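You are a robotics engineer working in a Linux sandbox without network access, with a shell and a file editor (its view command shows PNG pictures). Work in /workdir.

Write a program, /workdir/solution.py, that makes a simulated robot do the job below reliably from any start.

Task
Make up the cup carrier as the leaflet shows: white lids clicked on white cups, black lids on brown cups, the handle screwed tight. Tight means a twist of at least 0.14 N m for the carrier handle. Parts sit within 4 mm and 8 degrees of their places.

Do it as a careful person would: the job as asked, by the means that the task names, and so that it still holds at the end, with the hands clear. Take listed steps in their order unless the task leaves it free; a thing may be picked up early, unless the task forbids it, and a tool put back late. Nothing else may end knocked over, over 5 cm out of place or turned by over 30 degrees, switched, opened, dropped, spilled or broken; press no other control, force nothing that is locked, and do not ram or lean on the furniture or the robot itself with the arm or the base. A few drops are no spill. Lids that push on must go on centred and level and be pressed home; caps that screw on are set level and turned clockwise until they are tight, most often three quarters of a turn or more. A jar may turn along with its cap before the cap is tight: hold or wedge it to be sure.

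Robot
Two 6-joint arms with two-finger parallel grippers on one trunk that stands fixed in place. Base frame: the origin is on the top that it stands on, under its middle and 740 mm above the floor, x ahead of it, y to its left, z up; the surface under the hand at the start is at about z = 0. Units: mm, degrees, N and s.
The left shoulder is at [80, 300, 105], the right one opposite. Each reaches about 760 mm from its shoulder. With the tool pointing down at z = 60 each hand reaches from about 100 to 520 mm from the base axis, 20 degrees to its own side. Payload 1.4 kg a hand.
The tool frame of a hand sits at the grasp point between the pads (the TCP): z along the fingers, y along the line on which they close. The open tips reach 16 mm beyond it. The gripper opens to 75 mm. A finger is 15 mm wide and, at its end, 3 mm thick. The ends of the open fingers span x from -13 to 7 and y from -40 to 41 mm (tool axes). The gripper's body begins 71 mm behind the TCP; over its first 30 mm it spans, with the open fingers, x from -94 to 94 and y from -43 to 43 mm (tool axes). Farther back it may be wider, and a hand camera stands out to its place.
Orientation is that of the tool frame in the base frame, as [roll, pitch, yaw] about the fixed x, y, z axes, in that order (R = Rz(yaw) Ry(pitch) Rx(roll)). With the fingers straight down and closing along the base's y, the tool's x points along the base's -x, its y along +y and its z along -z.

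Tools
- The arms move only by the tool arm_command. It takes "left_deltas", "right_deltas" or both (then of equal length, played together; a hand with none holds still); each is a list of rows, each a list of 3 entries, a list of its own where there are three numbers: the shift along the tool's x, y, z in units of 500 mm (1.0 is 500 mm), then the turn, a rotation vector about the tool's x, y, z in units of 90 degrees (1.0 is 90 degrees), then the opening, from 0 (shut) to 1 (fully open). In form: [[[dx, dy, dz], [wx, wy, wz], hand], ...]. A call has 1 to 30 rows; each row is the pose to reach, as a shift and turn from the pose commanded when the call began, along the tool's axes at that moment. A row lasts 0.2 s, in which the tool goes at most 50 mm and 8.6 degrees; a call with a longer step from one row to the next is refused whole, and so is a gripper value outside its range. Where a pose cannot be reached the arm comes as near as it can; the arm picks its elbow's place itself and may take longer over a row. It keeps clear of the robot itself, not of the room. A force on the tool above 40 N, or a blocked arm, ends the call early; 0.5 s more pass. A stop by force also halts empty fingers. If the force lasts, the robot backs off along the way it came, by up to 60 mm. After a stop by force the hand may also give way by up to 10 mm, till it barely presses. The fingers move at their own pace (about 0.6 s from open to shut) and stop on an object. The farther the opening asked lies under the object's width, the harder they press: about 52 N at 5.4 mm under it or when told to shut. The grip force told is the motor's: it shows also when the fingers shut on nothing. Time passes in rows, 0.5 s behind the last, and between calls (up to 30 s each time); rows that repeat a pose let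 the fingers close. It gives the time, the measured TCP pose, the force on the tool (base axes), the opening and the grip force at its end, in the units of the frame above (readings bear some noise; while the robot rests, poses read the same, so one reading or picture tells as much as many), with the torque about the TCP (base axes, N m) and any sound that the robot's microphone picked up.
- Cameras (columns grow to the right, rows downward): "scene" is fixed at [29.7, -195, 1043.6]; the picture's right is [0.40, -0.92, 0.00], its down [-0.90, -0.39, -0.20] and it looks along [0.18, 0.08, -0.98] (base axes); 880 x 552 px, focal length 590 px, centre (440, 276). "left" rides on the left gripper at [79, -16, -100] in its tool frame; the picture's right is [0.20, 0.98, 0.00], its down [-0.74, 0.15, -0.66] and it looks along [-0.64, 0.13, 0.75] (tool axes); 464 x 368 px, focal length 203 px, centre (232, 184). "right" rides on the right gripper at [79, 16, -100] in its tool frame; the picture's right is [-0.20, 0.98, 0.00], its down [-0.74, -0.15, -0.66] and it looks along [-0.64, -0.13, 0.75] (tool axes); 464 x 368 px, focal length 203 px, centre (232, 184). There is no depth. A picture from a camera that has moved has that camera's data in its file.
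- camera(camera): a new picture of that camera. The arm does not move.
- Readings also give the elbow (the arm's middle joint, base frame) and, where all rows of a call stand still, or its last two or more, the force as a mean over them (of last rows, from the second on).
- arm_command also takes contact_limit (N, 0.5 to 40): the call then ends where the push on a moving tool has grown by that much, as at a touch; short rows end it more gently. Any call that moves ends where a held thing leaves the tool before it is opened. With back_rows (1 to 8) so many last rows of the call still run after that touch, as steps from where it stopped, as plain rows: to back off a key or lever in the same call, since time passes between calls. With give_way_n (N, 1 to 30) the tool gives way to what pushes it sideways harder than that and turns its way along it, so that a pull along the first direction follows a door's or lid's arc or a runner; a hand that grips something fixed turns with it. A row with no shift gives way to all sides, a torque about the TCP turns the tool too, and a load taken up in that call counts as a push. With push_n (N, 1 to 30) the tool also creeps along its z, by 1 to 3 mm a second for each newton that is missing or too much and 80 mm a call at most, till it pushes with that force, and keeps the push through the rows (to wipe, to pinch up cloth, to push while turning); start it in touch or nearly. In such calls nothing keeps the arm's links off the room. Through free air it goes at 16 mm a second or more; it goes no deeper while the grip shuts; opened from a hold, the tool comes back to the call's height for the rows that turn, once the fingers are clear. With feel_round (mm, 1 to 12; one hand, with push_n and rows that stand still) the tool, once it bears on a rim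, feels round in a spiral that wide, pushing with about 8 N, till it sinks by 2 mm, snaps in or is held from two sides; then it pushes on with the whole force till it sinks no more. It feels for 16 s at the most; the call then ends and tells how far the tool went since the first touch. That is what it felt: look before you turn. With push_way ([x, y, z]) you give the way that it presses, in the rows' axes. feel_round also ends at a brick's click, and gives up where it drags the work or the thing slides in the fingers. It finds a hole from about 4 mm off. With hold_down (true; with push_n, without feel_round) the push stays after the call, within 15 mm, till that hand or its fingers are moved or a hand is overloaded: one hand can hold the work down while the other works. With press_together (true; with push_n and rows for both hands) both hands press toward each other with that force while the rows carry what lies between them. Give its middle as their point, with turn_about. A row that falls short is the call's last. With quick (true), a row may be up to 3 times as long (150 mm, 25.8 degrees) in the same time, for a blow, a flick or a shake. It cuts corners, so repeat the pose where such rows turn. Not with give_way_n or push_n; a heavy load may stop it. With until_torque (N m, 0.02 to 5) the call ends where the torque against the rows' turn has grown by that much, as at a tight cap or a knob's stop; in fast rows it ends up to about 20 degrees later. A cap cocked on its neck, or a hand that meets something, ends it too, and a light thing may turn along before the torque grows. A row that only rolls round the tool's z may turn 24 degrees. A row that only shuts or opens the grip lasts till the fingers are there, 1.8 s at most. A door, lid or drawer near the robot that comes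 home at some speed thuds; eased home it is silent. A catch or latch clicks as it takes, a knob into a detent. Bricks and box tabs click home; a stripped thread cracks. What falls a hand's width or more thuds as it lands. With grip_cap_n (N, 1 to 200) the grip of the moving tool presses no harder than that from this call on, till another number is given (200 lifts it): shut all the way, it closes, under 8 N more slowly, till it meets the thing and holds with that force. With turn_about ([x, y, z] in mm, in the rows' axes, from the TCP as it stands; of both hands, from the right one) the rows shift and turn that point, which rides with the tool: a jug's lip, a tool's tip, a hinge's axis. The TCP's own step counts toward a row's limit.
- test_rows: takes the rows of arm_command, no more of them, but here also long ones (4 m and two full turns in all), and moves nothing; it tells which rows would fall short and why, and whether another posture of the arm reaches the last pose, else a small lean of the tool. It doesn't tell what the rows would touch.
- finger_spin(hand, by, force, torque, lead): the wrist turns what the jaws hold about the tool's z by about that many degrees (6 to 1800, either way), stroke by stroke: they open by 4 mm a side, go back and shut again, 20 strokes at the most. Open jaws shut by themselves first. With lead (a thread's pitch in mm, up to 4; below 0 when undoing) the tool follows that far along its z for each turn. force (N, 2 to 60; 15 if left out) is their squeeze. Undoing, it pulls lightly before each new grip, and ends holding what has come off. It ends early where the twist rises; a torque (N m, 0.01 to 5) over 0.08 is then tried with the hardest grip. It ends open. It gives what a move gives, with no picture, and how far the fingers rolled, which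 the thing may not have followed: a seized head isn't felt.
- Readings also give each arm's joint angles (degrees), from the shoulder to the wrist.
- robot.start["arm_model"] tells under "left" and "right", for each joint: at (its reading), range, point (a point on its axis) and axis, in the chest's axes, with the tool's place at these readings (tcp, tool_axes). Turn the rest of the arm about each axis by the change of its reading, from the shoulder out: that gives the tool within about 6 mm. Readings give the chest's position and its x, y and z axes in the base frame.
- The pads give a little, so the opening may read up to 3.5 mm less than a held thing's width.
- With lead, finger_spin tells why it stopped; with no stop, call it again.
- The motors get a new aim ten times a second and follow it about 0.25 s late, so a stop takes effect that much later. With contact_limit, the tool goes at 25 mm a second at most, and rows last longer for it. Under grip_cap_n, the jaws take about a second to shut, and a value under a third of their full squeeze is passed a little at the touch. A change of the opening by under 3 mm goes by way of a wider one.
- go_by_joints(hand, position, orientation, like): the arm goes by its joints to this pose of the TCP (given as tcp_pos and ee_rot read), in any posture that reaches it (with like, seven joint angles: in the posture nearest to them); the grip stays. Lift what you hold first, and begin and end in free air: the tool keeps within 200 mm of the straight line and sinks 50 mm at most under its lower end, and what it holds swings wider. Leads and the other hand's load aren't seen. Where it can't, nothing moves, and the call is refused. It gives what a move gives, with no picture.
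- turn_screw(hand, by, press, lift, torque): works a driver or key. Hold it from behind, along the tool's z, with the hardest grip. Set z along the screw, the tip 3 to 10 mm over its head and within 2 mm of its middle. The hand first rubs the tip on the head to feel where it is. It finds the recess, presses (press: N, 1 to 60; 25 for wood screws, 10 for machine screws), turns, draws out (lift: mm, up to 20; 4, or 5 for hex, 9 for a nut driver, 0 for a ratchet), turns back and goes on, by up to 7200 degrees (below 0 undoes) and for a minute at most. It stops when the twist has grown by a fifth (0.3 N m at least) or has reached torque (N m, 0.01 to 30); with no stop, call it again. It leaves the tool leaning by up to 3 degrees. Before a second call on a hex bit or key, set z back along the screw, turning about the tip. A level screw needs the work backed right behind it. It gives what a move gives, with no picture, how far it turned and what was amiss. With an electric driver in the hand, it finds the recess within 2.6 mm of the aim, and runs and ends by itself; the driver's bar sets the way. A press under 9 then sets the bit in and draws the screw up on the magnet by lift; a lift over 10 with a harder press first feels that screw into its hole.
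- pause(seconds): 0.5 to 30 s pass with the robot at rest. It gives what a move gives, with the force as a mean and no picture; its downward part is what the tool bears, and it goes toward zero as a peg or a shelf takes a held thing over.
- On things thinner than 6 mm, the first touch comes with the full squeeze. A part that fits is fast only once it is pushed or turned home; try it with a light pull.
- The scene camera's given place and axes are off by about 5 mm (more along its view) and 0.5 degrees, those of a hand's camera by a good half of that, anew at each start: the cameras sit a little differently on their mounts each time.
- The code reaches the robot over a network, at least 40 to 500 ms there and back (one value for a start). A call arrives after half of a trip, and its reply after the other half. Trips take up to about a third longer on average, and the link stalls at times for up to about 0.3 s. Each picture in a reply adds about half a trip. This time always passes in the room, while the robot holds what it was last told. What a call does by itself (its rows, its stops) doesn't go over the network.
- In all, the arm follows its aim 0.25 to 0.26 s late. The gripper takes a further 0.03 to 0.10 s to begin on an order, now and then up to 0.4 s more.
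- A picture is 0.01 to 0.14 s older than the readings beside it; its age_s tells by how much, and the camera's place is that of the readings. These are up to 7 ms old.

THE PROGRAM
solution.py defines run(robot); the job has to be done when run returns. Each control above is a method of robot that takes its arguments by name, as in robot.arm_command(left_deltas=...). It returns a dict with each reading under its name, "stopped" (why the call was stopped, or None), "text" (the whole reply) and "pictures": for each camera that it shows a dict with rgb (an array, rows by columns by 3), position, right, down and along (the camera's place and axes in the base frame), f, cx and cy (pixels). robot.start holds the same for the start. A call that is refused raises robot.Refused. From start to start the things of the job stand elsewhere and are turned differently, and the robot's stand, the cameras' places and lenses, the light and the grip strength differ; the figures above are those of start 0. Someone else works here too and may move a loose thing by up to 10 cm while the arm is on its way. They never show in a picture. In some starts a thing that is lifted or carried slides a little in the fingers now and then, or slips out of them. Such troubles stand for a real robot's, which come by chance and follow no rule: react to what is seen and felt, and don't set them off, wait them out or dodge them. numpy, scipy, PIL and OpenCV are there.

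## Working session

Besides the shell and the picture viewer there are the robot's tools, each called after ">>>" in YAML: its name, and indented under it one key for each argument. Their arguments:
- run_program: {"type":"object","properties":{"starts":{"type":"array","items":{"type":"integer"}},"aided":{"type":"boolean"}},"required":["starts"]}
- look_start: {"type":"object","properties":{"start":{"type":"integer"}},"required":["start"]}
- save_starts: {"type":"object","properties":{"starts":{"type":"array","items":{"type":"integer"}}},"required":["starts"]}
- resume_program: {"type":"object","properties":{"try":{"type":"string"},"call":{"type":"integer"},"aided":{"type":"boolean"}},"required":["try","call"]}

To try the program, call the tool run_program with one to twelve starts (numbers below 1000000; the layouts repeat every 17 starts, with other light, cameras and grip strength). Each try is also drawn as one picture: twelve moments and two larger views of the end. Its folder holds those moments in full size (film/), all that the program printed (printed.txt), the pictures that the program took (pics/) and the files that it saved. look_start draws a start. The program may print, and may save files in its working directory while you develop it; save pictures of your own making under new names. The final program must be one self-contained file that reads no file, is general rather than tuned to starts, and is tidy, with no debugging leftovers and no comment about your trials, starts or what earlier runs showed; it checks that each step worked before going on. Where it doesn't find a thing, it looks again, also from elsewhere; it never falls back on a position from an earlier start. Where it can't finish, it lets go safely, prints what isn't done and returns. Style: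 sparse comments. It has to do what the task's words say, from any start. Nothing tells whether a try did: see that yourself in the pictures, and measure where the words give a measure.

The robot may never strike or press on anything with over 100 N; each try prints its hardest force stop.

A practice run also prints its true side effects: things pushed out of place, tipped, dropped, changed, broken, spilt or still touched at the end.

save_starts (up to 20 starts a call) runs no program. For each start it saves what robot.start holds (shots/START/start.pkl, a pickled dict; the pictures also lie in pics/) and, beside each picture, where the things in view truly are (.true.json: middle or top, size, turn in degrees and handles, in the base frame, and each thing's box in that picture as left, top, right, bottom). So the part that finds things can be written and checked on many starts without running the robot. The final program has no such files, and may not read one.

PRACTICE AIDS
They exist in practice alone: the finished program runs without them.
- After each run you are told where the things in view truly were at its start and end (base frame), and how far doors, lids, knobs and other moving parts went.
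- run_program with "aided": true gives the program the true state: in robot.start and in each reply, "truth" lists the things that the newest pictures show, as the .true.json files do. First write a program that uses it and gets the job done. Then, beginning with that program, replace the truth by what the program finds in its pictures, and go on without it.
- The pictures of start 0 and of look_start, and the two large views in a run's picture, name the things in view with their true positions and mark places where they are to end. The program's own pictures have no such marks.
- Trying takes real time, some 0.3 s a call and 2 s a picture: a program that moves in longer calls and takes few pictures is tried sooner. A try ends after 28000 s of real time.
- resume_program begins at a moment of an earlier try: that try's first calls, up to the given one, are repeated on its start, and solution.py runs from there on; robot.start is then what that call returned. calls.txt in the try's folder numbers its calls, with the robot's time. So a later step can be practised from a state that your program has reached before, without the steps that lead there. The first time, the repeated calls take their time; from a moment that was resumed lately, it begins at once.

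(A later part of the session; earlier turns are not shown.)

```bash
cd /workdir; cat src/h_job.py
```

```text
# ---------------------------------------------------------------- looking about and handling

REST = np.array([0.0, -15, 97, 86, 0, 0])


class Worker:
    def __init__(self, robot):
        self.world = World(robot)
        self.main, self.helper = self.world.arms["right"], self.world.arms["left"]

    @property
    def carrier(self):
        return self.world.all(CARRIER)[0]

    def get_clear(self, arm):
        """Draws the hand back from the leaflet if it is beside it, then up."""
        hand = np.vstack(arm.balls(arm.q, arm.gap)[:2])[:, :3]
        if any(t.distance(hand).min() < 90 for t in self.world.fixed if t.shape is LEAFLET):
            out = (arm.pose[:3, 3] - arm.chain.foot) * [1, 1, 0]
            arm.glide(shifted(arm.pose, -unit(out) * np.clip(norm(out) - 180, 0, 110)))
        if arm.pose[2, 3] < 160:
            arm.follow([arm.q - [0, 8, 0, 0, 0, 0]], 12)

    def rest(self, arm, outward=0):
        for yaw in (outward, outward / 2, 0, -12, -24, -36):
            q = (REST - [yaw, 0, 0, 0, 0, 0]) * arm.chain.signs
            if arm.clearance(q)[0] > 25:
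                if np.abs(q - arm.q).max() > 3:
                    arm.travel(q)
                return

    def make_room_for(self, arm):
        self.rest(*((self.helper, 0) if arm is self.main else (self.main, 75)))

    def sweep(self, arm, lean=0):
        """Pictures from the hand as it swings over the table."""
        views = []
        for k, yaw in enumerate(range(-85, 112, 28)):
            q = (REST + [yaw, 0, 0, -lean, 8 * (-1) ** k, 15 * (-1) ** (k // 2)]) * arm.chain.signs
            if arm.clearance(q)[0] > 25 and arm.route(q):
                arm.travel(q)
                views.append(self.world.look(arm.side))
        return views

    def take_stock(self):
        """Looks the whole table over, from more and more places, until every part is found."""
        world = self.world
        for thing in world.things:
            thing.credit = min(thing.credit, 0)
        views, world.searching = [], True
        for arm, lean in ((self.main, 0), (self.main, 18), (self.helper, 0)):
            self.make_room_for(arm)
            self.rest(arm, 75 * (arm is self.main))
            views.append(world.look("scene"))
            if not world.all(CARRIER) or self.carrier.verdict != "seen":
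                world.find_carrier(views[-1])
            views += self.sweep(arm, lean)
            if not world.all(CARRIER) or self.carrier.credit < 0:
                any(world.find_carrier(view) for view in views[::-1])
            for thing in [t for t in world.things if t.credit < 0 and t.shape is not CARRIER and t.freedom is not HELD]:
                world.forget(thing)
            world.discover(views)
            if set(world.lacking()) <= {BLOCK}:
                break
        world.searching = False
        if not world.all(CARRIER):
            raise Setback("the carrier is not to be seen")

    def inspect(self, arm, point, turn=0.0, lean=10, distance=90):
        """Looks at a point from near by, turned by about so much from the arm's own direction."""
        options = np.array(list(itertools.product(range(-120, 121, 15), range(-10, 51, 10), (0, 25, 60))))
        tools = leaning(heading(point - arm.chain.foot) + options[:, 0], options[:, 1], (10, 0, distance), point)
        tools = shifted(tools, -options[:, 2:] * tools[:, :3, 2])
        score = arm.rate(tools, arm.gap, lift=-18) - np.abs(options - [turn, lean, 0]) @ [0.1, 0.1, 0.04]
        best = arm.choose(tools, score)
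        if np.isfinite(score[best]):
            arm.travel(arm.chain.solve(tools[best]))
        return self.world.look(arm.side)

    def calibrate(self, arm):
        if not arm.calibrated:
            for turn, lean, distance in ((90, 10, 120), (45, 30, 70), (0, 0, 80), (-45, 30, 110), (-90, 10, 80)):
                self.inspect(arm, self.carrier.middle, turn * arm.chain.signs[0], lean, distance)
            arm.calibrated = True

    def sight(self, arm, thing=None):
        """Looks from the hand; what it holds and what it makes for must be as expected."""
        checked = [t for t in (arm.held, thing) if t]
        self.world.look(arm.side, checked)
        for t in self.world.things:
            if t.credit < -1 or t.verdict == "gone" or (t in checked and t.verdict == "missed"):
                raise Setback(f"a {t.shape.name} is not where it was")

    def pick(self, plan):
        arm, thing, grip = plan.arm, plan.thing, plan.grip
        note("PICK", arm.side, thing.shape.name, self.world.colour(thing), thing.at, thing.lean, "w", grip.width, "lean", angle_between((thing.pose @ plan.hold)[:3, 2], -UP), plan.score)  # dev
        if arm.held is thing:
            return
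        colour = self.world.colour(thing)
        self.calibrate(arm)
        arm.opening = grip.opening
        arm.travel(arm.chain.solve(shifted(thing.pose @ plan.hold, HOVER * UP)))
        self.sight(arm, thing)
        for height in (28, 6):
            arm.glide(shifted(thing.pose @ plan.hold, height * UP))
            self.sight(arm, thing)
        if self.world.colour(thing) != colour:
            raise Setback("that cup is of the other colour")
        arm.settle(thing.pose @ plan.hold)
        self.close_on(arm, thing, grip.width, grip.force)
        arm.hold = grip
        arm.glide(shifted(arm.pose, HOVER * UP))
        self.sight(arm)
        note("  in hand", (thing.state @ plan.hold)[:3, 3], turn_of(thing.state @ plan.hold), arm.gap)  # dev

    def close_on(self, arm, thing, width, force):
        arm.grip(0, force)
        note("  closed", arm.gap, arm.reply[arm.side + "_grasp_force"])  # dev
        if not arm.feels(width):
            arm.grip(OPEN)
            raise Setback(f"the fingers missed the {thing.shape.name}")
        across = arm.pose[:3, 1]
        centred = shifted(thing.pose, across * (across @ (arm.pose[:3, 3] - thing.middle)))
        self.world.put(thing, centred, arm, (1, 0.5, 1, 1.5, 2, 1.5))
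        arm.held = thing

    def bring(self, plan, last):
        """Takes the held thing to just over its place, correcting by sight on the way down."""
        arm, place = plan.arm, plan.place
        arm.travel(arm.chain.solve(plan.tool(place.lift)))
        for height in (0.7 * place.lift, last + 4):
            self.sight(arm, place.base)
            arm.glide(plan.tool(height))
        self.sight(arm, place.base)
        arm.settle(plan.tool(last), plan.thing.state[:3, 3])

    def release(self, arm, base):
        thing = arm.held
        arm.ease()
        arm.grip(arm.gap + 6, 5)
        arm.grip(arm.hold.width + 14)
        self.world.put(thing, thing.pose, base, (1, 1, 1, 1.5, 1.5, 1.5))
        arm.held = None
        arm.rise(35)
        self.sight(arm, thing)

    def set_down(self, plan):
        self.pick(plan)
        self.bring(plan, 3)
        plan.arm.glide(plan.tool(-0.5), free=False)
        self.release(plan.arm, None)

    def free_spots(self, arm, thing):
        """Clear spots on the table for a thing, well apart, those in easy reach first."""
        spots = np.c_[grid(20), np.full(len(grid(20)), 10)]
        room = np.min([t.distance(spots) for t in self.world.things + self.world.fixed if t is not thing], axis=0)
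        room = np.minimum(room, self.world.inside_table(spots[:, :2]) - 30)
        cost = 0.3 * norm(spots - thing.middle) - 3 * np.minimum(room, 110)
        cost += sum(np.abs(norm(spots - a.chain.foot) - 350) for a in (arm, self.main)) / 2
        cost[(room < 65) | (norm(spots - arm.chain.foot) > 520)] = np.inf
        while np.isfinite(cost.min()):
            yield spots[cost.argmin()] * [1, 1, 0]
            cost[norm(spots - spots[cost.argmin()]) < 70] = np.inf

    def ways_to_leave(self, thing, spot):
        """Ways to let a thing go at a spot, each with the pose in which it will then rest."""
        shape, out = thing.shape, heading(spot - self.main.chain.foot)
        if shape is not HANDLE or thing.lean < 45:
            yield Place(None, spot), pose(p=spot)
        if thing.lean < 45:
            return
        for turn, side in itertools.product((90, -90, 60, -60, 120, -120, 180), (1,) if shape is HANDLE else (1, -1)):
            lean, fall = {HANDLE: (88, 0), CUP: (83, 0)}.get(shape, (62, 45))
            R = rot("z", out + turn + 90 - 90 * side) @ rot("y", side * lean)
            if shape is HANDLE:
                R = rot("z", out + turn - heading(thing.pose[:, 2])) @ thing.pose[:3, :3]
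            at = spot - R[:, 2] * [1, 1, 0] * shape.points[:, 2].max() / 2
            place = Place(None, at + (fall - (shape.points @ R[2]).min()) * UP, turns=pose(R[None]))
            yield place, shifted(resting(shape, 0 if fall else lean, out + turn + 90), at)

    def relay(self, arm, thing, goal=None):
        """Moves a thing to a clear spot from which the main arm can take it to its goal."""
        for spot in itertools.islice(self.free_spots(arm, thing), 5):
            found = []
            for place, rests in self.ways_to_leave(thing, spot):
                first = Plan(arm, thing, place)
                second = first and goal and Plan(self.main, thing, goal, rests)
                if first and (second or not goal):
                    first.score += second.score if goal else 0
                    found.append(first)
            if found:
                self.set_down(best_of(found))
                return True
        return False

    def drag(self, arm, lid):
        """Draws a lid that lies beyond grasping nearer, with the shut fingertips hooked over its far edge."""
        points = apply(lid.pose, lid.shape.points[::4])
        others = [t for t in self.world.things + self.world.fixed if t is not lid]
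        out = (lid.middle - arm.chain.foot) * [1, 1, 0]
        leans, rolls = np.array(list(itertools.product(range(40, 80, 3), range(-105, 106, 15)))).T
        R = rot("z", heading(out)) @ rot("y", 180 - leans) @ rot("z", rolls)
        tips = np.vstack(both_fingers(FINGER_TIP[:4], 0)) @ np.swapaxes(R, 1, 2)
        on_top = pose(R, np.r_[lid.middle[:2], points[:, 2].max()] - tips[range(len(R)), tips[..., 2].argmin(1)])
        ways = [-length * rot("z", side) @ unit(out) for length in (40, 60, 80) for side in range(-60, 61, 15)]
        for hook, way in itertools.product((31, 26, 0) if lid.lean < 90 else [0], sorted(ways, key=lambda w: norm(out + w))):
            swept = np.vstack([points + share * way for share in (0.25, 0.5, 0.75, 1, 1.25)])
            if min(t.distance(swept).min() for t in others) < 12 or self.world.inside_table(swept[:, :2]).min() < 0:
                continue
            tools = shifted(on_top, -hook * unit(way))
            score = sum(arm.rate(shifted(tools, share * way), 0, (lid,), 30) for share in (0, 1)) - leans / 3
            if np.isfinite(score.max()):
                touch = shifted(tools[score.argmax()], -lid.at)
                note("DRAG", lid.at, way, hook, leans[score.argmax()], rolls[score.argmax()])  # dev
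                arm.grip(0, 15)
                arm.travel(arm.chain.solve(shifted(touch, lid.at + 30 * UP)))
                for height in (12, 4):
                    self.sight(arm, lid)
                    arm.settle(shifted(touch, lid.at + height * UP), within=1.5)
                for share in (0, 1):
                    arm.glide(shifted(touch, lid.at - 2 * UP + share * way), 5, free=False, push=1.5)
                self.world.put(lid, shifted(lid.pose, way), None, (12, 12, 0.15, 0.15, 0.15, 10))
                arm.rise(40)
                arm.grip(OPEN)
                self.sight(arm, lid)
                note("  dragged to", lid.at)  # dev
                return True
        return False


# ---------------------------------------------------------------- the job

LID_SEAT = CUP_HEIGHT - 5
THREAD_START = STUD_TOP - 6
TIGHT = 0.22


class Job(Worker):
    def __init__(self, robot):
        super().__init__(robot)
        self.fitted, self.cleared = set(), set()
        self.snug = False
        self.twists = []

    def places(self):
        """Each place to fill, in the leaflet's order, with the kind and colour of part that belongs there."""
        wells = [(Place(self.carrier, at + CARRIER_FLOOR * UP, 45), "cup", colour)
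                 for at, colour in sorted(WELLS, key=lambda well: well[1] != "white")]
        rims = [(Place(self.occupant(place), LID_SEAT * UP, 40), "lid", "white" if colour == "white" else "black")
                for place, _, colour in wells]
        return wells + rims + [(Place(self.carrier, THREAD_START * UP, 36), "handle", "brown")]

    def occupant(self, place):
        return next((t for t in self.world.things if place.base and t.parent is place.base
                     and norm(t.state[:2, 3] - place.spot[:2]) < 15), None)

    def open_places(self):
        return [entry for entry in self.places() if self.occupant(entry[0]) not in self.fitted]

    def confirm(self, plan, within):
        """Counts a part as fitted if it is seen level and so near its place."""
        thing = plan.thing
        for turn in (0, 50, -50):
            if thing.verdict == "seen" and thing.lean < 1.6 * within and norm(thing.at - plan.place.at) < within:
                note("  fitted", thing.at - plan.place.at, thing.lean); truth(self.world, thing)  # dev
                return self.fitted.add(thing)
            self.inspect(plan.arm, thing.middle, turn)
        raise Setback(f"the {thing.shape.name} does not sit right")

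    def step(self):
        """Picks up or fits the next part, or moves something so that it can be fitted."""
        place, name, colour = self.open_places()[0]
        there = self.occupant(place)
        if there and name == "handle":
            return self.tighten(self.main, there)
        parts = [t for t in ([there] if there else self.world.things)
                 if (t.shape.name, self.world.colour(t)) == (name, colour) and t not in self.fitted]
        if not parts and not there:
            raise Setback(f"a {name} is missing")
        for arm in sorted((self.main, self.helper), key=lambda a: not a.held):
            self.make_room_for(arm)
            plan = best_of(Plan(arm, t, place) for t in parts if arm.held in (None, t) and not self.covering(t))
            if plan and arm.held:
                return {"cup": self.seat_cup, "lid": self.click_lid, "handle": self.set_handle}[name](plan)
            if plan:
                return self.pick(plan)
            if arm.held or there:
                if self.relay(arm, arm.held or there):
                    return None
            elif any(self.make_way(arm, t, place) for t in parts):
                return None
        raise Setback(f"there is no way to take the {name}")

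    def covering(self, thing):
        """What lies on a thing."""
        above = apply(thing.pose, thing.shape.points[::2]) + 5 * UP
        return [t for t in self.world.things if t is not thing and t.parent is None and thing.parent is None
                and t.lean > 10 and t.middle[2] > thing.middle[2] and t.distance(above).min() < 2]

    def make_way(self, arm, thing, place):
        """Brings a part within reach, or else clears away what is in the way."""
        blocking = self.covering(thing)
        if not blocking:
            far_lid = thing.shape.name == "lid" and norm(thing.at - arm.chain.foot) > 560
            if self.relay(arm, thing, place) or (far_lid and self.drag(arm, thing)):
                return True
            blocking = [t for t in self.world.things if t is not thing and t not in self.fitted
                        and t.shape not in (CARRIER, BLOCK) and t not in self.cleared
                        and min(norm((t.middle - at)[:2]) for at in (thing.middle, place.at)) < 150]
        for other in sorted(blocking, key=lambda t: norm(t.at - thing.at) - 2 * t.middle[2]):
            if self.relay(arm, other, self.places()[-1][0] if other.shape is HANDLE else Place(self.carrier, 90 * UP, 10)):
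                self.cleared.add(other)
                return True
        return False

    def seat_cup(self, plan):
        self.bring(plan, 3)
        plan.arm.glide(plan.tool(-0.5), free=False)
        self.release(plan.arm, self.carrier)
        self.confirm(plan, 3.3)

    def click_lid(self, plan):
        arm = plan.arm
        self.bring(plan, 7)
        arm.heard = ""
        for push in (0, 4, 8, 13):
            arm.glide(plan.tool(0), 4, free=False, push=push)
            if push and arm.heard:
                break
        self.release(arm, plan.place.base)
        self.confirm(plan, 3.5 if "snap" in arm.heard or "click" in arm.heard else 1.2)

    def set_handle(self, plan):
        arm, handle = plan.arm, plan.thing
        self.bring(plan, 8)
        for aside in [0 * UP, 0 * UP, *circle(1.8, n=6)]:
            arm.settle(shifted(plan.tool(8), aside), handle.state[:3, 3], 0.6)
            arm.glide(shifted(plan.tool(-1), aside), 4, free=False)
            self.sight(arm, self.carrier)
            note("  on stud", handle.at - plan.place.at, handle.lean, arm.force)  # dev
            if (handle.at - plan.place.at)[2] < 2.5 and norm((handle.at - plan.place.at)[:2]) < 3:
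                self.twists = []
                return self.stroke(arm, handle)
            arm.glide(plan.tool(11))
        raise Setback("the handle does not go onto its stud")

    def stroke(self, arm, handle):
        """Turns the held handle clockwise as far as the wrist goes, pressing the carrier down so that it stays put."""
        start, axis = arm.pose, self.carrier.at
        angles = np.arange(0.0, 181, 4)
        able = np.isfinite(arm.rate(about(axis, rot("z", -angles)) @ start, OPEN, (handle, self.carrier)))
        end = angles[np.argmin(np.r_[True, able[1:], False]) - 1]
        arm.follow([arm.q], free=False, push=10)
        angle = twist = 0
        while angle < end and twist < TIGHT:
            snug = twist > 0.06 or (self.snug and angle < 15)
            angle = min(end, angle + (3 if snug else 14))
            arm.glide(about(axis, rot("z", -angle)) @ start, 20, free=False, push=16 if snug else 10)
            self.twists.append(arm.torque[2])
            idle = np.percentile(self.twists, 40) if len(self.twists) > 12 else 0.08
            twist = arm.twist(1 if arm.torque[2] - idle < 0.06 else 4) - idle
        self.snug = twist > 0.05
        note("  stroke", angle, twist, (np.array(self.twists[-8:]) * 1000).astype(int), arm.force, handle.at - self.carrier.at)  # dev
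        arm.ease()
        arm.grip(OPEN)
        arm.held = None
        upright = pose(rot("z", heading(handle.pose[:, 0])), axis + (THREAD_START - 1.5) * UP)
        self.world.put(handle, upright, self.carrier, (0.3, 0.3, 1.2, 0.5, 0.5, 6))
        self.world.belief.loosen(self.carrier, (1, 1, 0, 0, 0, 3))
        if twist >= TIGHT:
            self.fitted.add(handle)
            arm.rise(30)
        self.sight(arm, handle)

    def tighten(self, arm, handle):
        """Takes a new grip on the handle, as far anticlockwise as the wrist goes, and turns it on."""
        self.make_room_for(arm)
        facing = heading(self.carrier.at - arm.chain.foot)
        first = facing + 135 - (facing + 135 - heading(handle.pose[:, 0])) % 90
        options = []
        for lean in range(0, 46, 5):
            score = arm.rate(leaning(first - np.arange(0, 300, 10), lean, BAR_PAD, handle.middle), OPEN, (handle,))
            for k in (0, 9):
                length = np.argmin(np.r_[np.isfinite(score[k:k + 19]), False])
                options.append((length - abs(lean - 10) / 10, first - 10 * k, lean))
        length, azimuth, lean = max(options)
        if length < 2:
            raise Setback("the handle cannot be turned from here")
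        if norm(apply(arm.pose, BAR_PAD) - handle.middle) < 15:
            now = facing + wrap(heading(arm.pose[:, 1]) - 90 - facing), np.degrees(np.arcsin(-arm.pose[2, 0]))
            path = arm.chain.solve(leaning(*np.linspace(now, (azimuth, lean), 30).T, BAR_PAD, handle.middle))
            if arm.chain.slack(path).min() < 0 or arm.clearance(path, OPEN, (handle,)).min() < 2:
                arm.rise(30)
                return self.rest(arm)
            arm.follow(path)
        else:
            arm.opening = OPEN
            arm.travel(arm.chain.solve(leaning(azimuth, lean, BAR_PAD, handle.middle)) - [0, 9, 0, 0, 0, 0])
            self.sight(arm, handle)
            arm.follow([arm.chain.solve(leaning(azimuth, lean, BAR_PAD, handle.middle))], 12)
        self.sight(arm, handle)
        azimuth += wrap(heading(handle.pose[:, 0]) - azimuth, 90)
        arm.settle(leaning(azimuth, lean, BAR_PAD, np.r_[self.carrier.at[:2], handle.middle[2]]))
        self.close_on(arm, handle, 20 if abs(wrap(heading(handle.pose[:, 0]) - azimuth, 180)) < 45 else 56, 200)
        return self.stroke(arm, handle)

    def recover(self):
        self.world.searching = True
        for arm in self.world.arms.values():
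            if arm.held:
                self.world.look(arm.side, [arm.held], only=True)
                if not arm.feels(arm.hold.width):
                    self.world.forget(arm.held)
                    arm.held = None
                    arm.grip(OPEN)
            for _ in range(4):
                if arm.clearance(arm.q)[0] < 20 and arm.pose[2, 3] < 190:
                    arm.rise(40)
        self.take_stock()

    def do(self):
        world = self.world
        world.find_room(world.picture("scene"))
        for arm in world.arms.values():
            self.get_clear(arm)
            self.rest(arm)
        if world.find_carrier(world.picture("scene")):
            self.main, self.helper = sorted(world.arms.values(), key=lambda a: norm(a.chain.foot - self.carrier.at))
        setbacks, troubled = 0, True
        for _ in range(90):
            try:
                if troubled:
                    self.recover()
                    troubled = False
                if not self.open_places():
                    self.rest(self.main)
                    return
                snap(self, 'step')  # dev
                self.step()
            except Setback as setback:
                print("Looking again:", setback)
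                note("SETBACK", [(t.shape.name, t.verdict, t.credit) for t in world.things if t.verdict in ("gone", "missed")])  # dev
                snap(self, 'back')  # dev
                setbacks, troubled = setbacks + 1, True
                if setbacks > MAX_SETBACKS:
                    return


MAX_SETBACKS = 6


def run(robot):
    job = Job(robot)
    job.do()
    print("Not done:", [shape.name for _, shape, _ in job.open_places()])
```

```bash
cd /workdir; cat src/a_geom.py src/b_body.py src/c_view.py
```

```text
"""Makes up the cup carrier: cups into their rings, lids clicked on, the handle screwed tight."""
import itertools

import cv2
import numpy as np
from scipy import linalg, ndimage
from scipy.spatial import ConvexHull
from scipy.spatial.transform import Rotation

UP = np.array([0.0, 0.0, 1.0])


# ---------------------------------------------------------------- geometry

def rot(axis, degrees):
    a = np.radians(degrees)
    k = "xyz".index(axis)
    i, j = (k + 1) % 3, (k + 2) % 3
    R = np.zeros(np.shape(a) + (3, 3))
    R[..., k, k] = 1
    R[..., i, i] = R[..., j, j] = np.cos(a)
    R[..., j, i] = np.sin(a)
    R[..., i, j] = -np.sin(a)
    return R


def turned(vector):
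    return cv2.Rodrigues(np.radians(np.asarray(vector, float)))[0]


def turn_of(R):
    return Rotation.from_matrix(R[:3, :3]).as_rotvec(degrees=True)


def pose(R=np.eye(3), p=(0, 0, 0)):
    T = np.zeros(np.broadcast_shapes(np.shape(R)[:-2], np.shape(p)[:-1]) + (4, 4))
    T[..., :3, :3], T[..., :3, 3], T[..., 3, 3] = R, p, 1
    return T


def inv(T):
    return pose(T[:3, :3].T, -T[:3, :3].T @ T[:3, 3])


def apply(T, points):
    return np.asarray(points, float) @ T[:3, :3].T + T[:3, 3]


def shifted(T, by):
    return pose(T[..., :3, :3], T[..., :3, 3] + by)


def about(point, R):
    return pose(R, point - R @ point)


def blend(A, B, t):
    R = A[:3, :3] @ turned(t * turn_of(A[:3, :3].T @ B[:3, :3]))
    return pose(R, A[:3, 3] + t * (B[:3, 3] - A[:3, 3]))


def norm(v):
    return np.linalg.norm(v, axis=-1)


def unit(v):
    v = np.asarray(v, float)
    return v / np.maximum(norm(v), 1e-9)[..., None]


def wrap(degrees, period=360.0):
    return (degrees + period / 2) % period - period / 2


def heading(v):
    return np.degrees(np.arctan2(v[1], v[0]))


def angle_between(a, b):
    return np.degrees(np.arccos(np.clip(unit(a) @ unit(b), -1, 1)))


def aligning(a, b):
    """The least rotation that takes direction a to direction b."""
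    axis = np.cross(a, b)
    if norm(axis) < 1e-6:
        axis = np.cross(a, [0.6, 0.8, 0.01])
    return turned(unit(axis) * angle_between(a, b))


def circle(radius, z=0.0, n=48):
    a = np.arange(n) * 2 * np.pi / n
    return np.c_[radius * np.cos(a), radius * np.sin(a), np.full(n, float(z))]


def lathe(*profile):
    return np.vstack([circle(radius, z) for radius, z in profile])


def box(x, y, z):
    return np.array(list(itertools.product(x, y, z)), float)


def twists(R, pivot):
    """Motion of space per mm of shift along, and per degree of turn about, axes R at a pivot."""
    turn = np.radians(R)
    return np.block([[R, np.cross(pivot, turn.T).T], [np.zeros((3, 3)), turn]])


# ---------------------------------------------------------------- kinematics

SHOULDER = np.array([20.0, 0.0, 105.0])
UPPER_ARM = np.array([0.0, 0.0, 264.0])
FOREARM = np.array([-60.0, 0.0, 245.0])
WRIST = np.array([0.0, 0.0, 74.0])
TOOL = np.array([44.0, 0.0, 166.3])
JOINT_AXES = "zyyyxz"
MID_POSTURE = np.array([0.0, 15.0, 95.0, 60.0, 0.0, 0.0])


class Chain:
    """One arm's six joints, counted alike for both sides, and what is known of its errors.

    The state holds a shift and turn for each link and for the camera, then each joint's
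    error of scale, then each joint's passing error.
    """

    def __init__(self, side, model):
        s = 1.0 if side == "right" else -1.0
        self.signs = np.array([s, 1, 1, 1, s, s])
        self.foot = np.array([*model["point"][0][:2], 0.0])
        ends = np.array([self.angles(end) for end in np.array(model["range"]).T])
        self.low, self.high = ends.min(0), ends.max(0)
        self.low[2] = 26.0
        self.ideal = pose(p=np.array([self.foot, SHOULDER, UPPER_ARM, FOREARM, WRIST, 0 * UP, [78.8, 16.4 * s, -100]]))
        self.ideal[6, :3, :3] = rot("z", 90 + 11.72 * s) @ rot("x", -41.08)
        self.slop = np.array([0.17, 0.1, 0.1, 0.15, 0.1, 0.1])
        links = np.tile([1.5, 1.5, 1.5, 0.7, 0.7, 0.7], (6, 1))
        links[range(6), [3 + "xyz".index(a) for a in JOINT_AXES]] = [1, 1.5, 1.5, 2.5, 2, 2.5]
        self.spread = np.r_[links.ravel(), [2, 2, 4], [0.3] * 3, [0.007] * 6, self.slop]
        self.set(np.zeros(len(self.spread)))

    def set(self, state, change=0.0):
        self.state = state + change
        errors = self.state[:42].reshape(7, 6)
        self.links = self.ideal @ pose([turned(e[3:]) for e in errors], errors[:, :3])

    def angles(self, reading):
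        return (np.delete(np.asarray(reading, float), 2) - [0, 0, 0, 0, 90, 0]) * self.signs

    def frames(self, q, true=True):
        """The frame after each joint, then the tool's: as they truly lie, or as the robot reads them."""
        q = np.asarray(q, float)
        if true:
            q = q + self.state[42:48] * (q - MID_POSTURE) + self.state[48:]
        T, out = np.eye(4), []
        for k, axis in enumerate(JOINT_AXES):
            T = T @ (self.links if true else self.ideal)[k] @ pose(rot(axis, q[..., k]))
            out.append(T)
        return out + [T @ pose(p=TOOL)]

    def tool(self, q, true=True):
        return self.frames(q, true)[-1]

    def sway(self, q, camera):
        """Motion of the tool, or of its camera, for each entry of the state."""
        frames = self.frames(q)
        joints = [before @ link for before, link in zip([np.eye(4)] + frames[:5] + frames[6:], self.links)]
        blocks = [twists(T[:3, :3], T[:3, 3]) for T in joints]
        axes = np.array([b[:, 3 + "xyz".index(a)] for b, a in zip(blocks, JOINT_AXES)]).T
        return np.hstack(blocks[:6] + [blocks[6] * camera, axes * (q - MID_POSTURE), axes])

    def solve(self, T, true=True):
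        """Joint readings for tool poses; those out of reach get a negative slack."""
        if true:
            q = self.solve(T, False)
            for _ in range(3):
                q = self.solve(self.tool(q, False) @ np.linalg.inv(self.tool(q)) @ T, False)
            return q
        w = T[..., :3, 3] - T[..., :3, :3] @ TOOL - self.foot
        yaw = np.degrees(np.arctan2(w[..., 1], w[..., 0]))
        M = rot("z", -yaw) @ T[..., :3, :3]
        pitch = np.arctan2(M[..., 0, 2], M[..., 2, 2])
        x = norm(w[..., :2]) - SHOULDER[0] - WRIST[2] * np.sin(pitch)
        z = w[..., 2] - SHOULDER[2] - WRIST[2] * np.cos(pitch)
        a, b = norm(UPPER_ARM), norm(FOREARM)
        bend = np.arccos(np.clip((x * x + z * z - a * a - b * b) / (2 * a * b), -1, 1))
        shoulder = np.arctan2(x, z) - np.arctan2(b * np.sin(bend), a + b * np.cos(bend))
        elbow = bend - np.arctan2(FOREARM[0], FOREARM[2])
        rest = [shoulder, elbow, pitch - shoulder - elbow, -np.arcsin(np.clip(M[..., 1, 2], -1, 1)),
                np.arctan2(M[..., 1, 0], M[..., 1, 1])]
        return wrap(np.stack([yaw, *np.degrees(rest)], -1))

    def slack(self, q):
        return np.minimum(q - self.low, self.high - q).min(-1)


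# ---------------------------------------------------------------- shapes

COMPASS = unit(np.vstack([circle(1, z, 12) for z in (-1, 0, 1)]))


class Solid:
    """A convex piece of a thing."""

    def __init__(self, points, colour=None):
        self.points, self.colour = np.asarray(points, float), colour
        self.middle = (self.points.min(0) + self.points.max(0)) / 2
        self.radius = norm(self.points - self.middle).max()
        faces = ConvexHull(self.points[::4] if len(self.points) > 90 else self.points).equations[:, :3]
        self.normals = unit(np.unique(np.vstack([faces, COMPASS]).round(2), axis=0))
        self.offsets = (self.points @ self.normals.T).max(0)

    def distance(self, p):
        return (p @ self.normals.T - self.offsets).max(-1)

    def blocks(self, eye, points, margin):
        """Which of the lines from the eye to these points pass through it."""
        start = self.normals @ eye - self.offsets - margin
        rate = (points - eye) @ self.normals.T
        t = -start / np.where(np.abs(rate) < 1e-9, 1e-9, rate)
        return np.where(rate < 0, t, 0).max(1) < np.where(rate >= 0, t, 1).min(1)


class Shape:
    """Solids, painted rings (middle, radius, side, colour) and the point by which it is spotted."""

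    def __init__(self, name, solids, middle, rings=(), noise=0.5):
        self.name, self.solids, self.rings, self.noise = name, solids, rings, noise
        self.middle = np.array(middle, float)
        self.points = np.vstack([s.points for s in solids])

    def distance(self, p):
        return np.min([s.distance(p) for s in self.solids], axis=0)


CARRIER_TOP = 34.0
CARRIER_FLOOR = 6.0
STUD_TOP = 48.0
CUP_HEIGHT = 57.0
CUP_WIDTH = 54.0
BAR_HEIGHT = 100.0
WELLS = [(np.array([41.0 * x, 41.0 * y, 0.0]), "white" if x == y else "tan") for x in (1, -1) for y in (1, -1)]

CARRIER = Shape("carrier", [Solid(box((-82, 82), (-82, 82), (0, CARRIER_TOP)), "thing"),
                            Solid(lathe((2.5, CARRIER_TOP), (2.5, STUD_TOP)))], (0, 0, CARRIER_TOP),
                [(at + 34.4 * UP, radius, side, colour) for at, colour in WELLS
                 for radius, side in ((31.5, 1), (25.5, -1))], noise=0.2)
CUP = Shape("cup", [Solid(lathe((19.8, 0), (26.3, 55)), "paper"),
                    Solid(lathe((27.3, 54.5), (28, 55.7), (27.3, CUP_HEIGHT)), "paper")], (0, 0, 32))
WHITE_LID, BLACK_LID = (Shape("lid", [Solid(lathe((29.9, 0), (29, 5.5)), colour),
                                      Solid(lathe((26.2, 5.5), (23.1, 16.8)), colour)], (0, 0, 7))
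                        for colour in ("white", "black"))
HANDLE = Shape("handle", [Solid(lathe((8, -27.8), (9.9, -26), (9.9, 26), (8, 27.8))[:, ::-1] + BAR_HEIGHT * UP, "brown"),
                          Solid(lathe((4.9, 10), (4.9, 92)), "steel"),
                          Solid(lathe((6.9, 0), (6.9, 11.5)), "steel")], BAR_HEIGHT * UP)
BLOCK = Shape("block", [Solid(box((-27.8, 27.8), (-27.8, 27.8), (0, 15.6)), "brown"), Solid(lathe((2, 15), (2, 26)))], (0, 0, 10))
LEAFLET = Shape("leaflet", [Solid(np.vstack([box((-210, 210), (0, 193), [0]), box((-210, 210), [154], [265])]))],
                (0, 90, 100))
MAST = Shape("mast", [Solid(lathe((52, 0), (52, 50), (40, 110))),
                      Solid(np.vstack([circle(26, 80), circle(26, 545) - [163, 0, 0]])),
                      Solid(box((-190, -70), (-62, 62), (540, 705)))], (0, 0, 0))
ARM_FOOT = Shape("foot", [Solid(box((-38, 38), (-102, 102), (0, 20))), Solid(lathe((45, 0), (55, 140)))], (0, 0, 0))
EYE = Shape("camera", [Solid(box((-20, 20), (-20, 20), (-20, 20)))], (0, 0, 0))
WALL = Shape("wall", [Solid(box((-1500, 1500), (0, 300), (0, 1500)))], (0, 0, 0))

FINGER_TIP = np.vstack([box((-5.7, 6.2), (0, 2.7), [15.6]), box((-29.2, 6.9), (0, 7.5), [-14.4])])
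FINGER_ROOT = np.vstack([FINGER_TIP[4:], box([7], (0, 23), (-50, -68)), box([-95], (0, 23), (-50, -68))])
PALM = np.vstack([box((-92, 7), (-43, 43), (-61, -71)), box((-92, 7), (-43, 43), [-110])])
FINGER_BALLS = np.array([(x, y, z, r) for xs, y, z, r in (
    ((-2.5, 3.5), 1.5, 13.5, 2.5), ((-11, -4, 3.5), 2.2, 4, 3), ((-21, -9, 2.5), 3.2, -8, 4),
    ((-32, -16, 1), 5.5, -22, 6), ((-50, -34, -18, -2), 8.5, -38, 9),
    ((-85, -65, -45, -25, -5), 12, -57, 12)) for x in xs], float)
PALM_BALLS = np.array([(x, y, -76, 15) for x in (-80, -56, -32, -8) for y in (-28, 0, 28)]
                      + [(-44, 0, z, 31) for z in (-110, -140, -168)] + [(-82, 0, -92, 16)], float)
CAMERA_BALLS = np.array([(79, 16, -102, 19), (50, 12, -104, 8), (25, 9, -105, 8), (0, 6, -107, 8)], float)
LINK_BALLS = {
    3: np.array([(-52, 0, 74, 32), (-78, 0, 74, 32), (-35, 0, 35, 28), (0, 0, 0, 42)], float),
    2: np.array([(-60, 0, z, 36) for z in range(10, 240, 45)] + [(0, 0, 0, 45)], float),
    1: np.array([(0, 0, z, 36) for z in range(240, 50, -45)], float)}


def both_fingers(part, opening):
    one = part + np.eye(part.shape[1])[1] * opening / 2
    return [one, one * (1 - 2 * np.eye(part.shape[1])[1])]


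def moved(T, balls):
    centres = balls[:, :3] @ np.swapaxes(T[..., :3, :3], -1, -2) + T[..., None, :3, 3]
    return np.concatenate([centres, np.broadcast_to(balls[:, 3:], centres.shape[:-1] + (1,))], -1)


# ---------------------------------------------------------------- pictures

def ramp(x, start, end):
    return np.clip((x - start) / (end - start), 0, 1)


def sample(image, uv):
    flat = np.asarray(uv, np.float32).reshape(-1, 2)
    padded = np.vstack([flat, np.zeros((1024 - len(flat) % 1024, 2), np.float32)]).reshape(-1, 1024, 2)
    values = cv2.remap(image, padded, None, cv2.INTER_LINEAR, borderMode=cv2.BORDER_REPLICATE)
    return values.reshape(-1, *image.shape[2:])[:len(flat)].reshape(uv.shape[:-1] + image.shape[2:])


def table_colour(rgb):
    """The commonest green of a picture, or None if it shows too little of the table."""
    logs = np.log(rgb + 6)
    green = (2 * logs[..., 1] - logs[..., 0] - logs[..., 2] > 0.26) & (rgb[..., 1] > 45) \
        & (rgb[..., 1] > rgb[..., 0]) & (rgb[..., 1] > rgb[..., 2])
    return np.median(rgb[green], axis=0) if green.mean() > 0.04 else None


def colour_maps(rgb, table):
    """How much each pixel looks like each material, with the table as the white balance."""
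    logs = np.log(rgb + 6) - np.log(table + 6)
    red, blue = logs[..., 0] - logs[..., 1], logs[..., 2] - logs[..., 1]
    light = rgb[..., 1] / table[1]
    green = ramp(np.hypot(red, blue), 0.17, 0.09) * ramp(light, 0.15, 0.3)
    brown = ramp(red - blue, 0.17, 0.32) * (1 - green)
    grey = (1 - green) * (1 - brown)
    maps = {"table": green, "thing": 1 - green, "brown": brown, "white": grey * ramp(light, 0.35, 0.55),
            "black": (1 - 0.7 * brown) * np.maximum((1 - green) * ramp(light, 0.6, 0.35), ramp(light, 0.42, 0.28)),
            "tan": brown * ramp(light, 0.4, 0.65), "paper": (1 - green) * ramp(light + 0.08 * brown, 0.25, 0.5),
            "steel": np.full_like(green, 0.6)}
    # Dark things look thinner than they are.
    return {name: cv2.dilate(m.astype(np.float32), None, iterations=int(name in ("black", "brown")))
            for name, m in maps.items()}


class View:
    def __init__(self, picture, last_table):
        raw = np.asarray(picture["rgb"], np.float32)
        self.rgb = cv2.GaussianBlur(raw, (0, 0), 0.6)
        self.linear = cv2.GaussianBlur((raw / 255) ** 2.2, (0, 0), 0.6)
        self.f = picture["f"]
        self.centre = np.array([picture["cx"], picture["cy"]]) - 0.5
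        self.size = np.array(raw.shape[1::-1])
        axes = np.array([picture["right"], picture["down"], picture["along"]], float).T
        self.given = pose(Rotation.from_matrix(axes).as_matrix(), picture["position"])
        self.pose = self.given
        self.table = table_colour(self.rgb)
        if self.table is None:
            self.table = last_table
        self.maps = colour_maps(self.rgb, self.table)
        self.clear = np.ones(raw.shape[:2], np.float32)

    def pixels(self, in_camera):
        return self.centre + self.f * in_camera[..., :2] / np.maximum(in_camera[..., 2:], 1.0)

    def project(self, points):
        return self.pixels(apply(inv(self.pose), points))

    def on_plane(self, uv, z):
        rays = np.concatenate([(uv - self.centre) / self.f, np.ones_like(uv[..., :1])], -1) @ self.pose[:3, :3].T
        return self.pose[:3, 3] + rays * (z - self.pose[2, 3]) / np.minimum(rays[..., 2:], -1e-3)

    def slopes(self, points, normals):
        """How points move along these normals in the picture for a small motion of space."""
        p = apply(inv(self.pose), points)
        along = np.c_[normals, -(normals * p[:, :2]).sum(1) / p[:, 2]] * self.f / p[:, 2:] @ self.pose[:3, :3].T
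        return np.c_[along, np.cross(points, along)]

    def shows(self, uv):
        inside = ((uv > 2) & (uv < self.size - 3)).all(-1)
        return inside & (sample(self.clear, uv) > 0.5)

    def paint(self, image, points, value):
        """Fills the patch that the hull of these points covers."""
        p = apply(inv(self.pose), points)
        ahead, behind = p[p[:, 2] > 15], p[p[:, 2] <= 15]
        if len(ahead) and len(behind):
            a, b = ahead[:, None], behind[None]
            ahead = np.vstack([ahead, (a + (b - a) * (a[..., 2:] - 15) / (a - b)[..., 2:]).reshape(-1, 3)])
        if len(ahead):
            cv2.fillConvexPoly(image, cv2.convexHull(self.pixels(ahead).round().astype(np.int32)), value)

    def outline(self, shape, T):
        """Points of a shape (in its own frame) on the edges that it shows, their outward normals, their colours."""
        to_camera = inv(self.pose) @ T
        solids = [s for s in shape.solids if s.colour and apply(to_camera, s.points)[:, 2].min() > 10]
        corners = [self.pixels(apply(to_camera, s.points)) for s in solids]
        hulls = [cv2.convexHull(uv.astype(np.float32), returnPoints=False)[:, 0] for uv in corners]
        sides = [uv[np.roll(h, -1)] - uv[h] for uv, h in zip(corners, hulls)]
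        outward = [unit(d[:, ::-1] * [1, -1]) for d in sides]
        parts = [(np.zeros((0, 3)), np.zeros((0, 2)), np.full(0, ""))]
        for k, (solid, hull) in enumerate(zip(solids, hulls)):
            run = np.r_[0, np.cumsum(norm(sides[k]))]
            at = np.arange(1, run[-1], max(2.0, run[-1] / 130))
            i = np.searchsorted(run, at) - 1
            share = ((at - run[i]) / (run[i + 1] - run[i]))[:, None]
            points = solid.points[hull[i]] * (1 - share) + solid.points[np.roll(hull, -1)[i]] * share
            uv = self.pixels(apply(to_camera, points))
            free = np.ones(len(uv), bool)
            for j in set(range(len(solids))) - {k}:
                free &= (uv @ outward[j].T - (corners[j][hulls[j]] * outward[j]).sum(1)).max(1) > 0
            parts.append((points[free], outward[k][i][free], np.full(free.sum(), solid.colour)))
        for middle, radius, side, colour in shape.rings:
            points = circle(radius) + middle
            p = apply(to_camera, points)
            if p[:, 2].min() > 10:
                uv = self.pixels(p)
                along = unit(np.roll(uv, -1, 0) - np.roll(uv, 1, 0))
                parts.append((points, side * along[:, ::-1] * [-1, 1], np.full(len(uv), colour)))
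        return [np.concatenate(column) for column in zip(*parts)]

    def match(self, uv, normals, colours, reach):
        """The shift in the picture at which an outline fits best, and how well (0 to 1)."""
        gap = np.clip(np.ptp(uv, axis=0).max() / 30, 1.5, 2.5)
        steps = np.arange(-int(reach / gap), int(reach / gap) + 1) * gap
        shifts = np.stack(np.meshgrid(steps, steps), -1).reshape(-1, 1, 2)
        scores = []
        for colour in set(colours) - {"steel"}:
            k = np.flatnonzero(colours == colour)[::1 + len(uv) // 120]
            inner, outer = (sample(self.maps[colour], uv[k] + d * normals[k] + shifts) for d in (-gap, gap))
            scores.append(np.where(self.shows(uv[k] + shifts), inner * (1 - outer), 0.25))
        if not scores:
            return np.zeros(2), 0.0
        scores = np.hstack(scores).mean(1)
        best = np.argmax(scores - 0.08 * norm(shifts[:, 0]) / max(reach, 1))
        return shifts[best, 0], scores[best]

    def edges(self, uv, normals, colours, reach):
        """Offsets along the normals at which patches of these colours end, and how distinct each is."""
        steps = np.arange(-reach - 2, reach + 2.1, 0.5)
        line = uv[:, None] + steps[:, None] * normals[:, None]
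        rgb, inner = sample(self.linear, line), np.zeros(line.shape[:2])
        for colour in set(colours):
            inner[colours == colour] = sample(self.maps[colour], line[colours == colour])
        slope = norm(rgb[:, 2:] - rgb[:, :-2])[:, 2:-2]
        mid = slope[:, 1:-1]
        contrast = mid / (norm(rgb[:, 4:-4]) + 0.02)
        fit = (0.1 + inner[:, 1:-7]) * (1.25 - inner[:, 7:-1])
        peak = (mid >= slope[:, :-2]) & (mid > slope[:, 2:])
        strength = peak * fit * contrast / (contrast + 0.15)
        best = np.argmax(strength * np.exp(-0.5 * (steps[4:-4] / reach) ** 2), axis=1)
        rows = np.arange(len(uv))
        before, at, after = (slope[rows, best + k] for k in range(3))
        fine = np.clip(0.5 * (after - before) / np.maximum(2 * at - before - after, 1e-6), -1, 1)
        return steps[4:-4][best] + 0.5 * fine, strength[rows, best]
```

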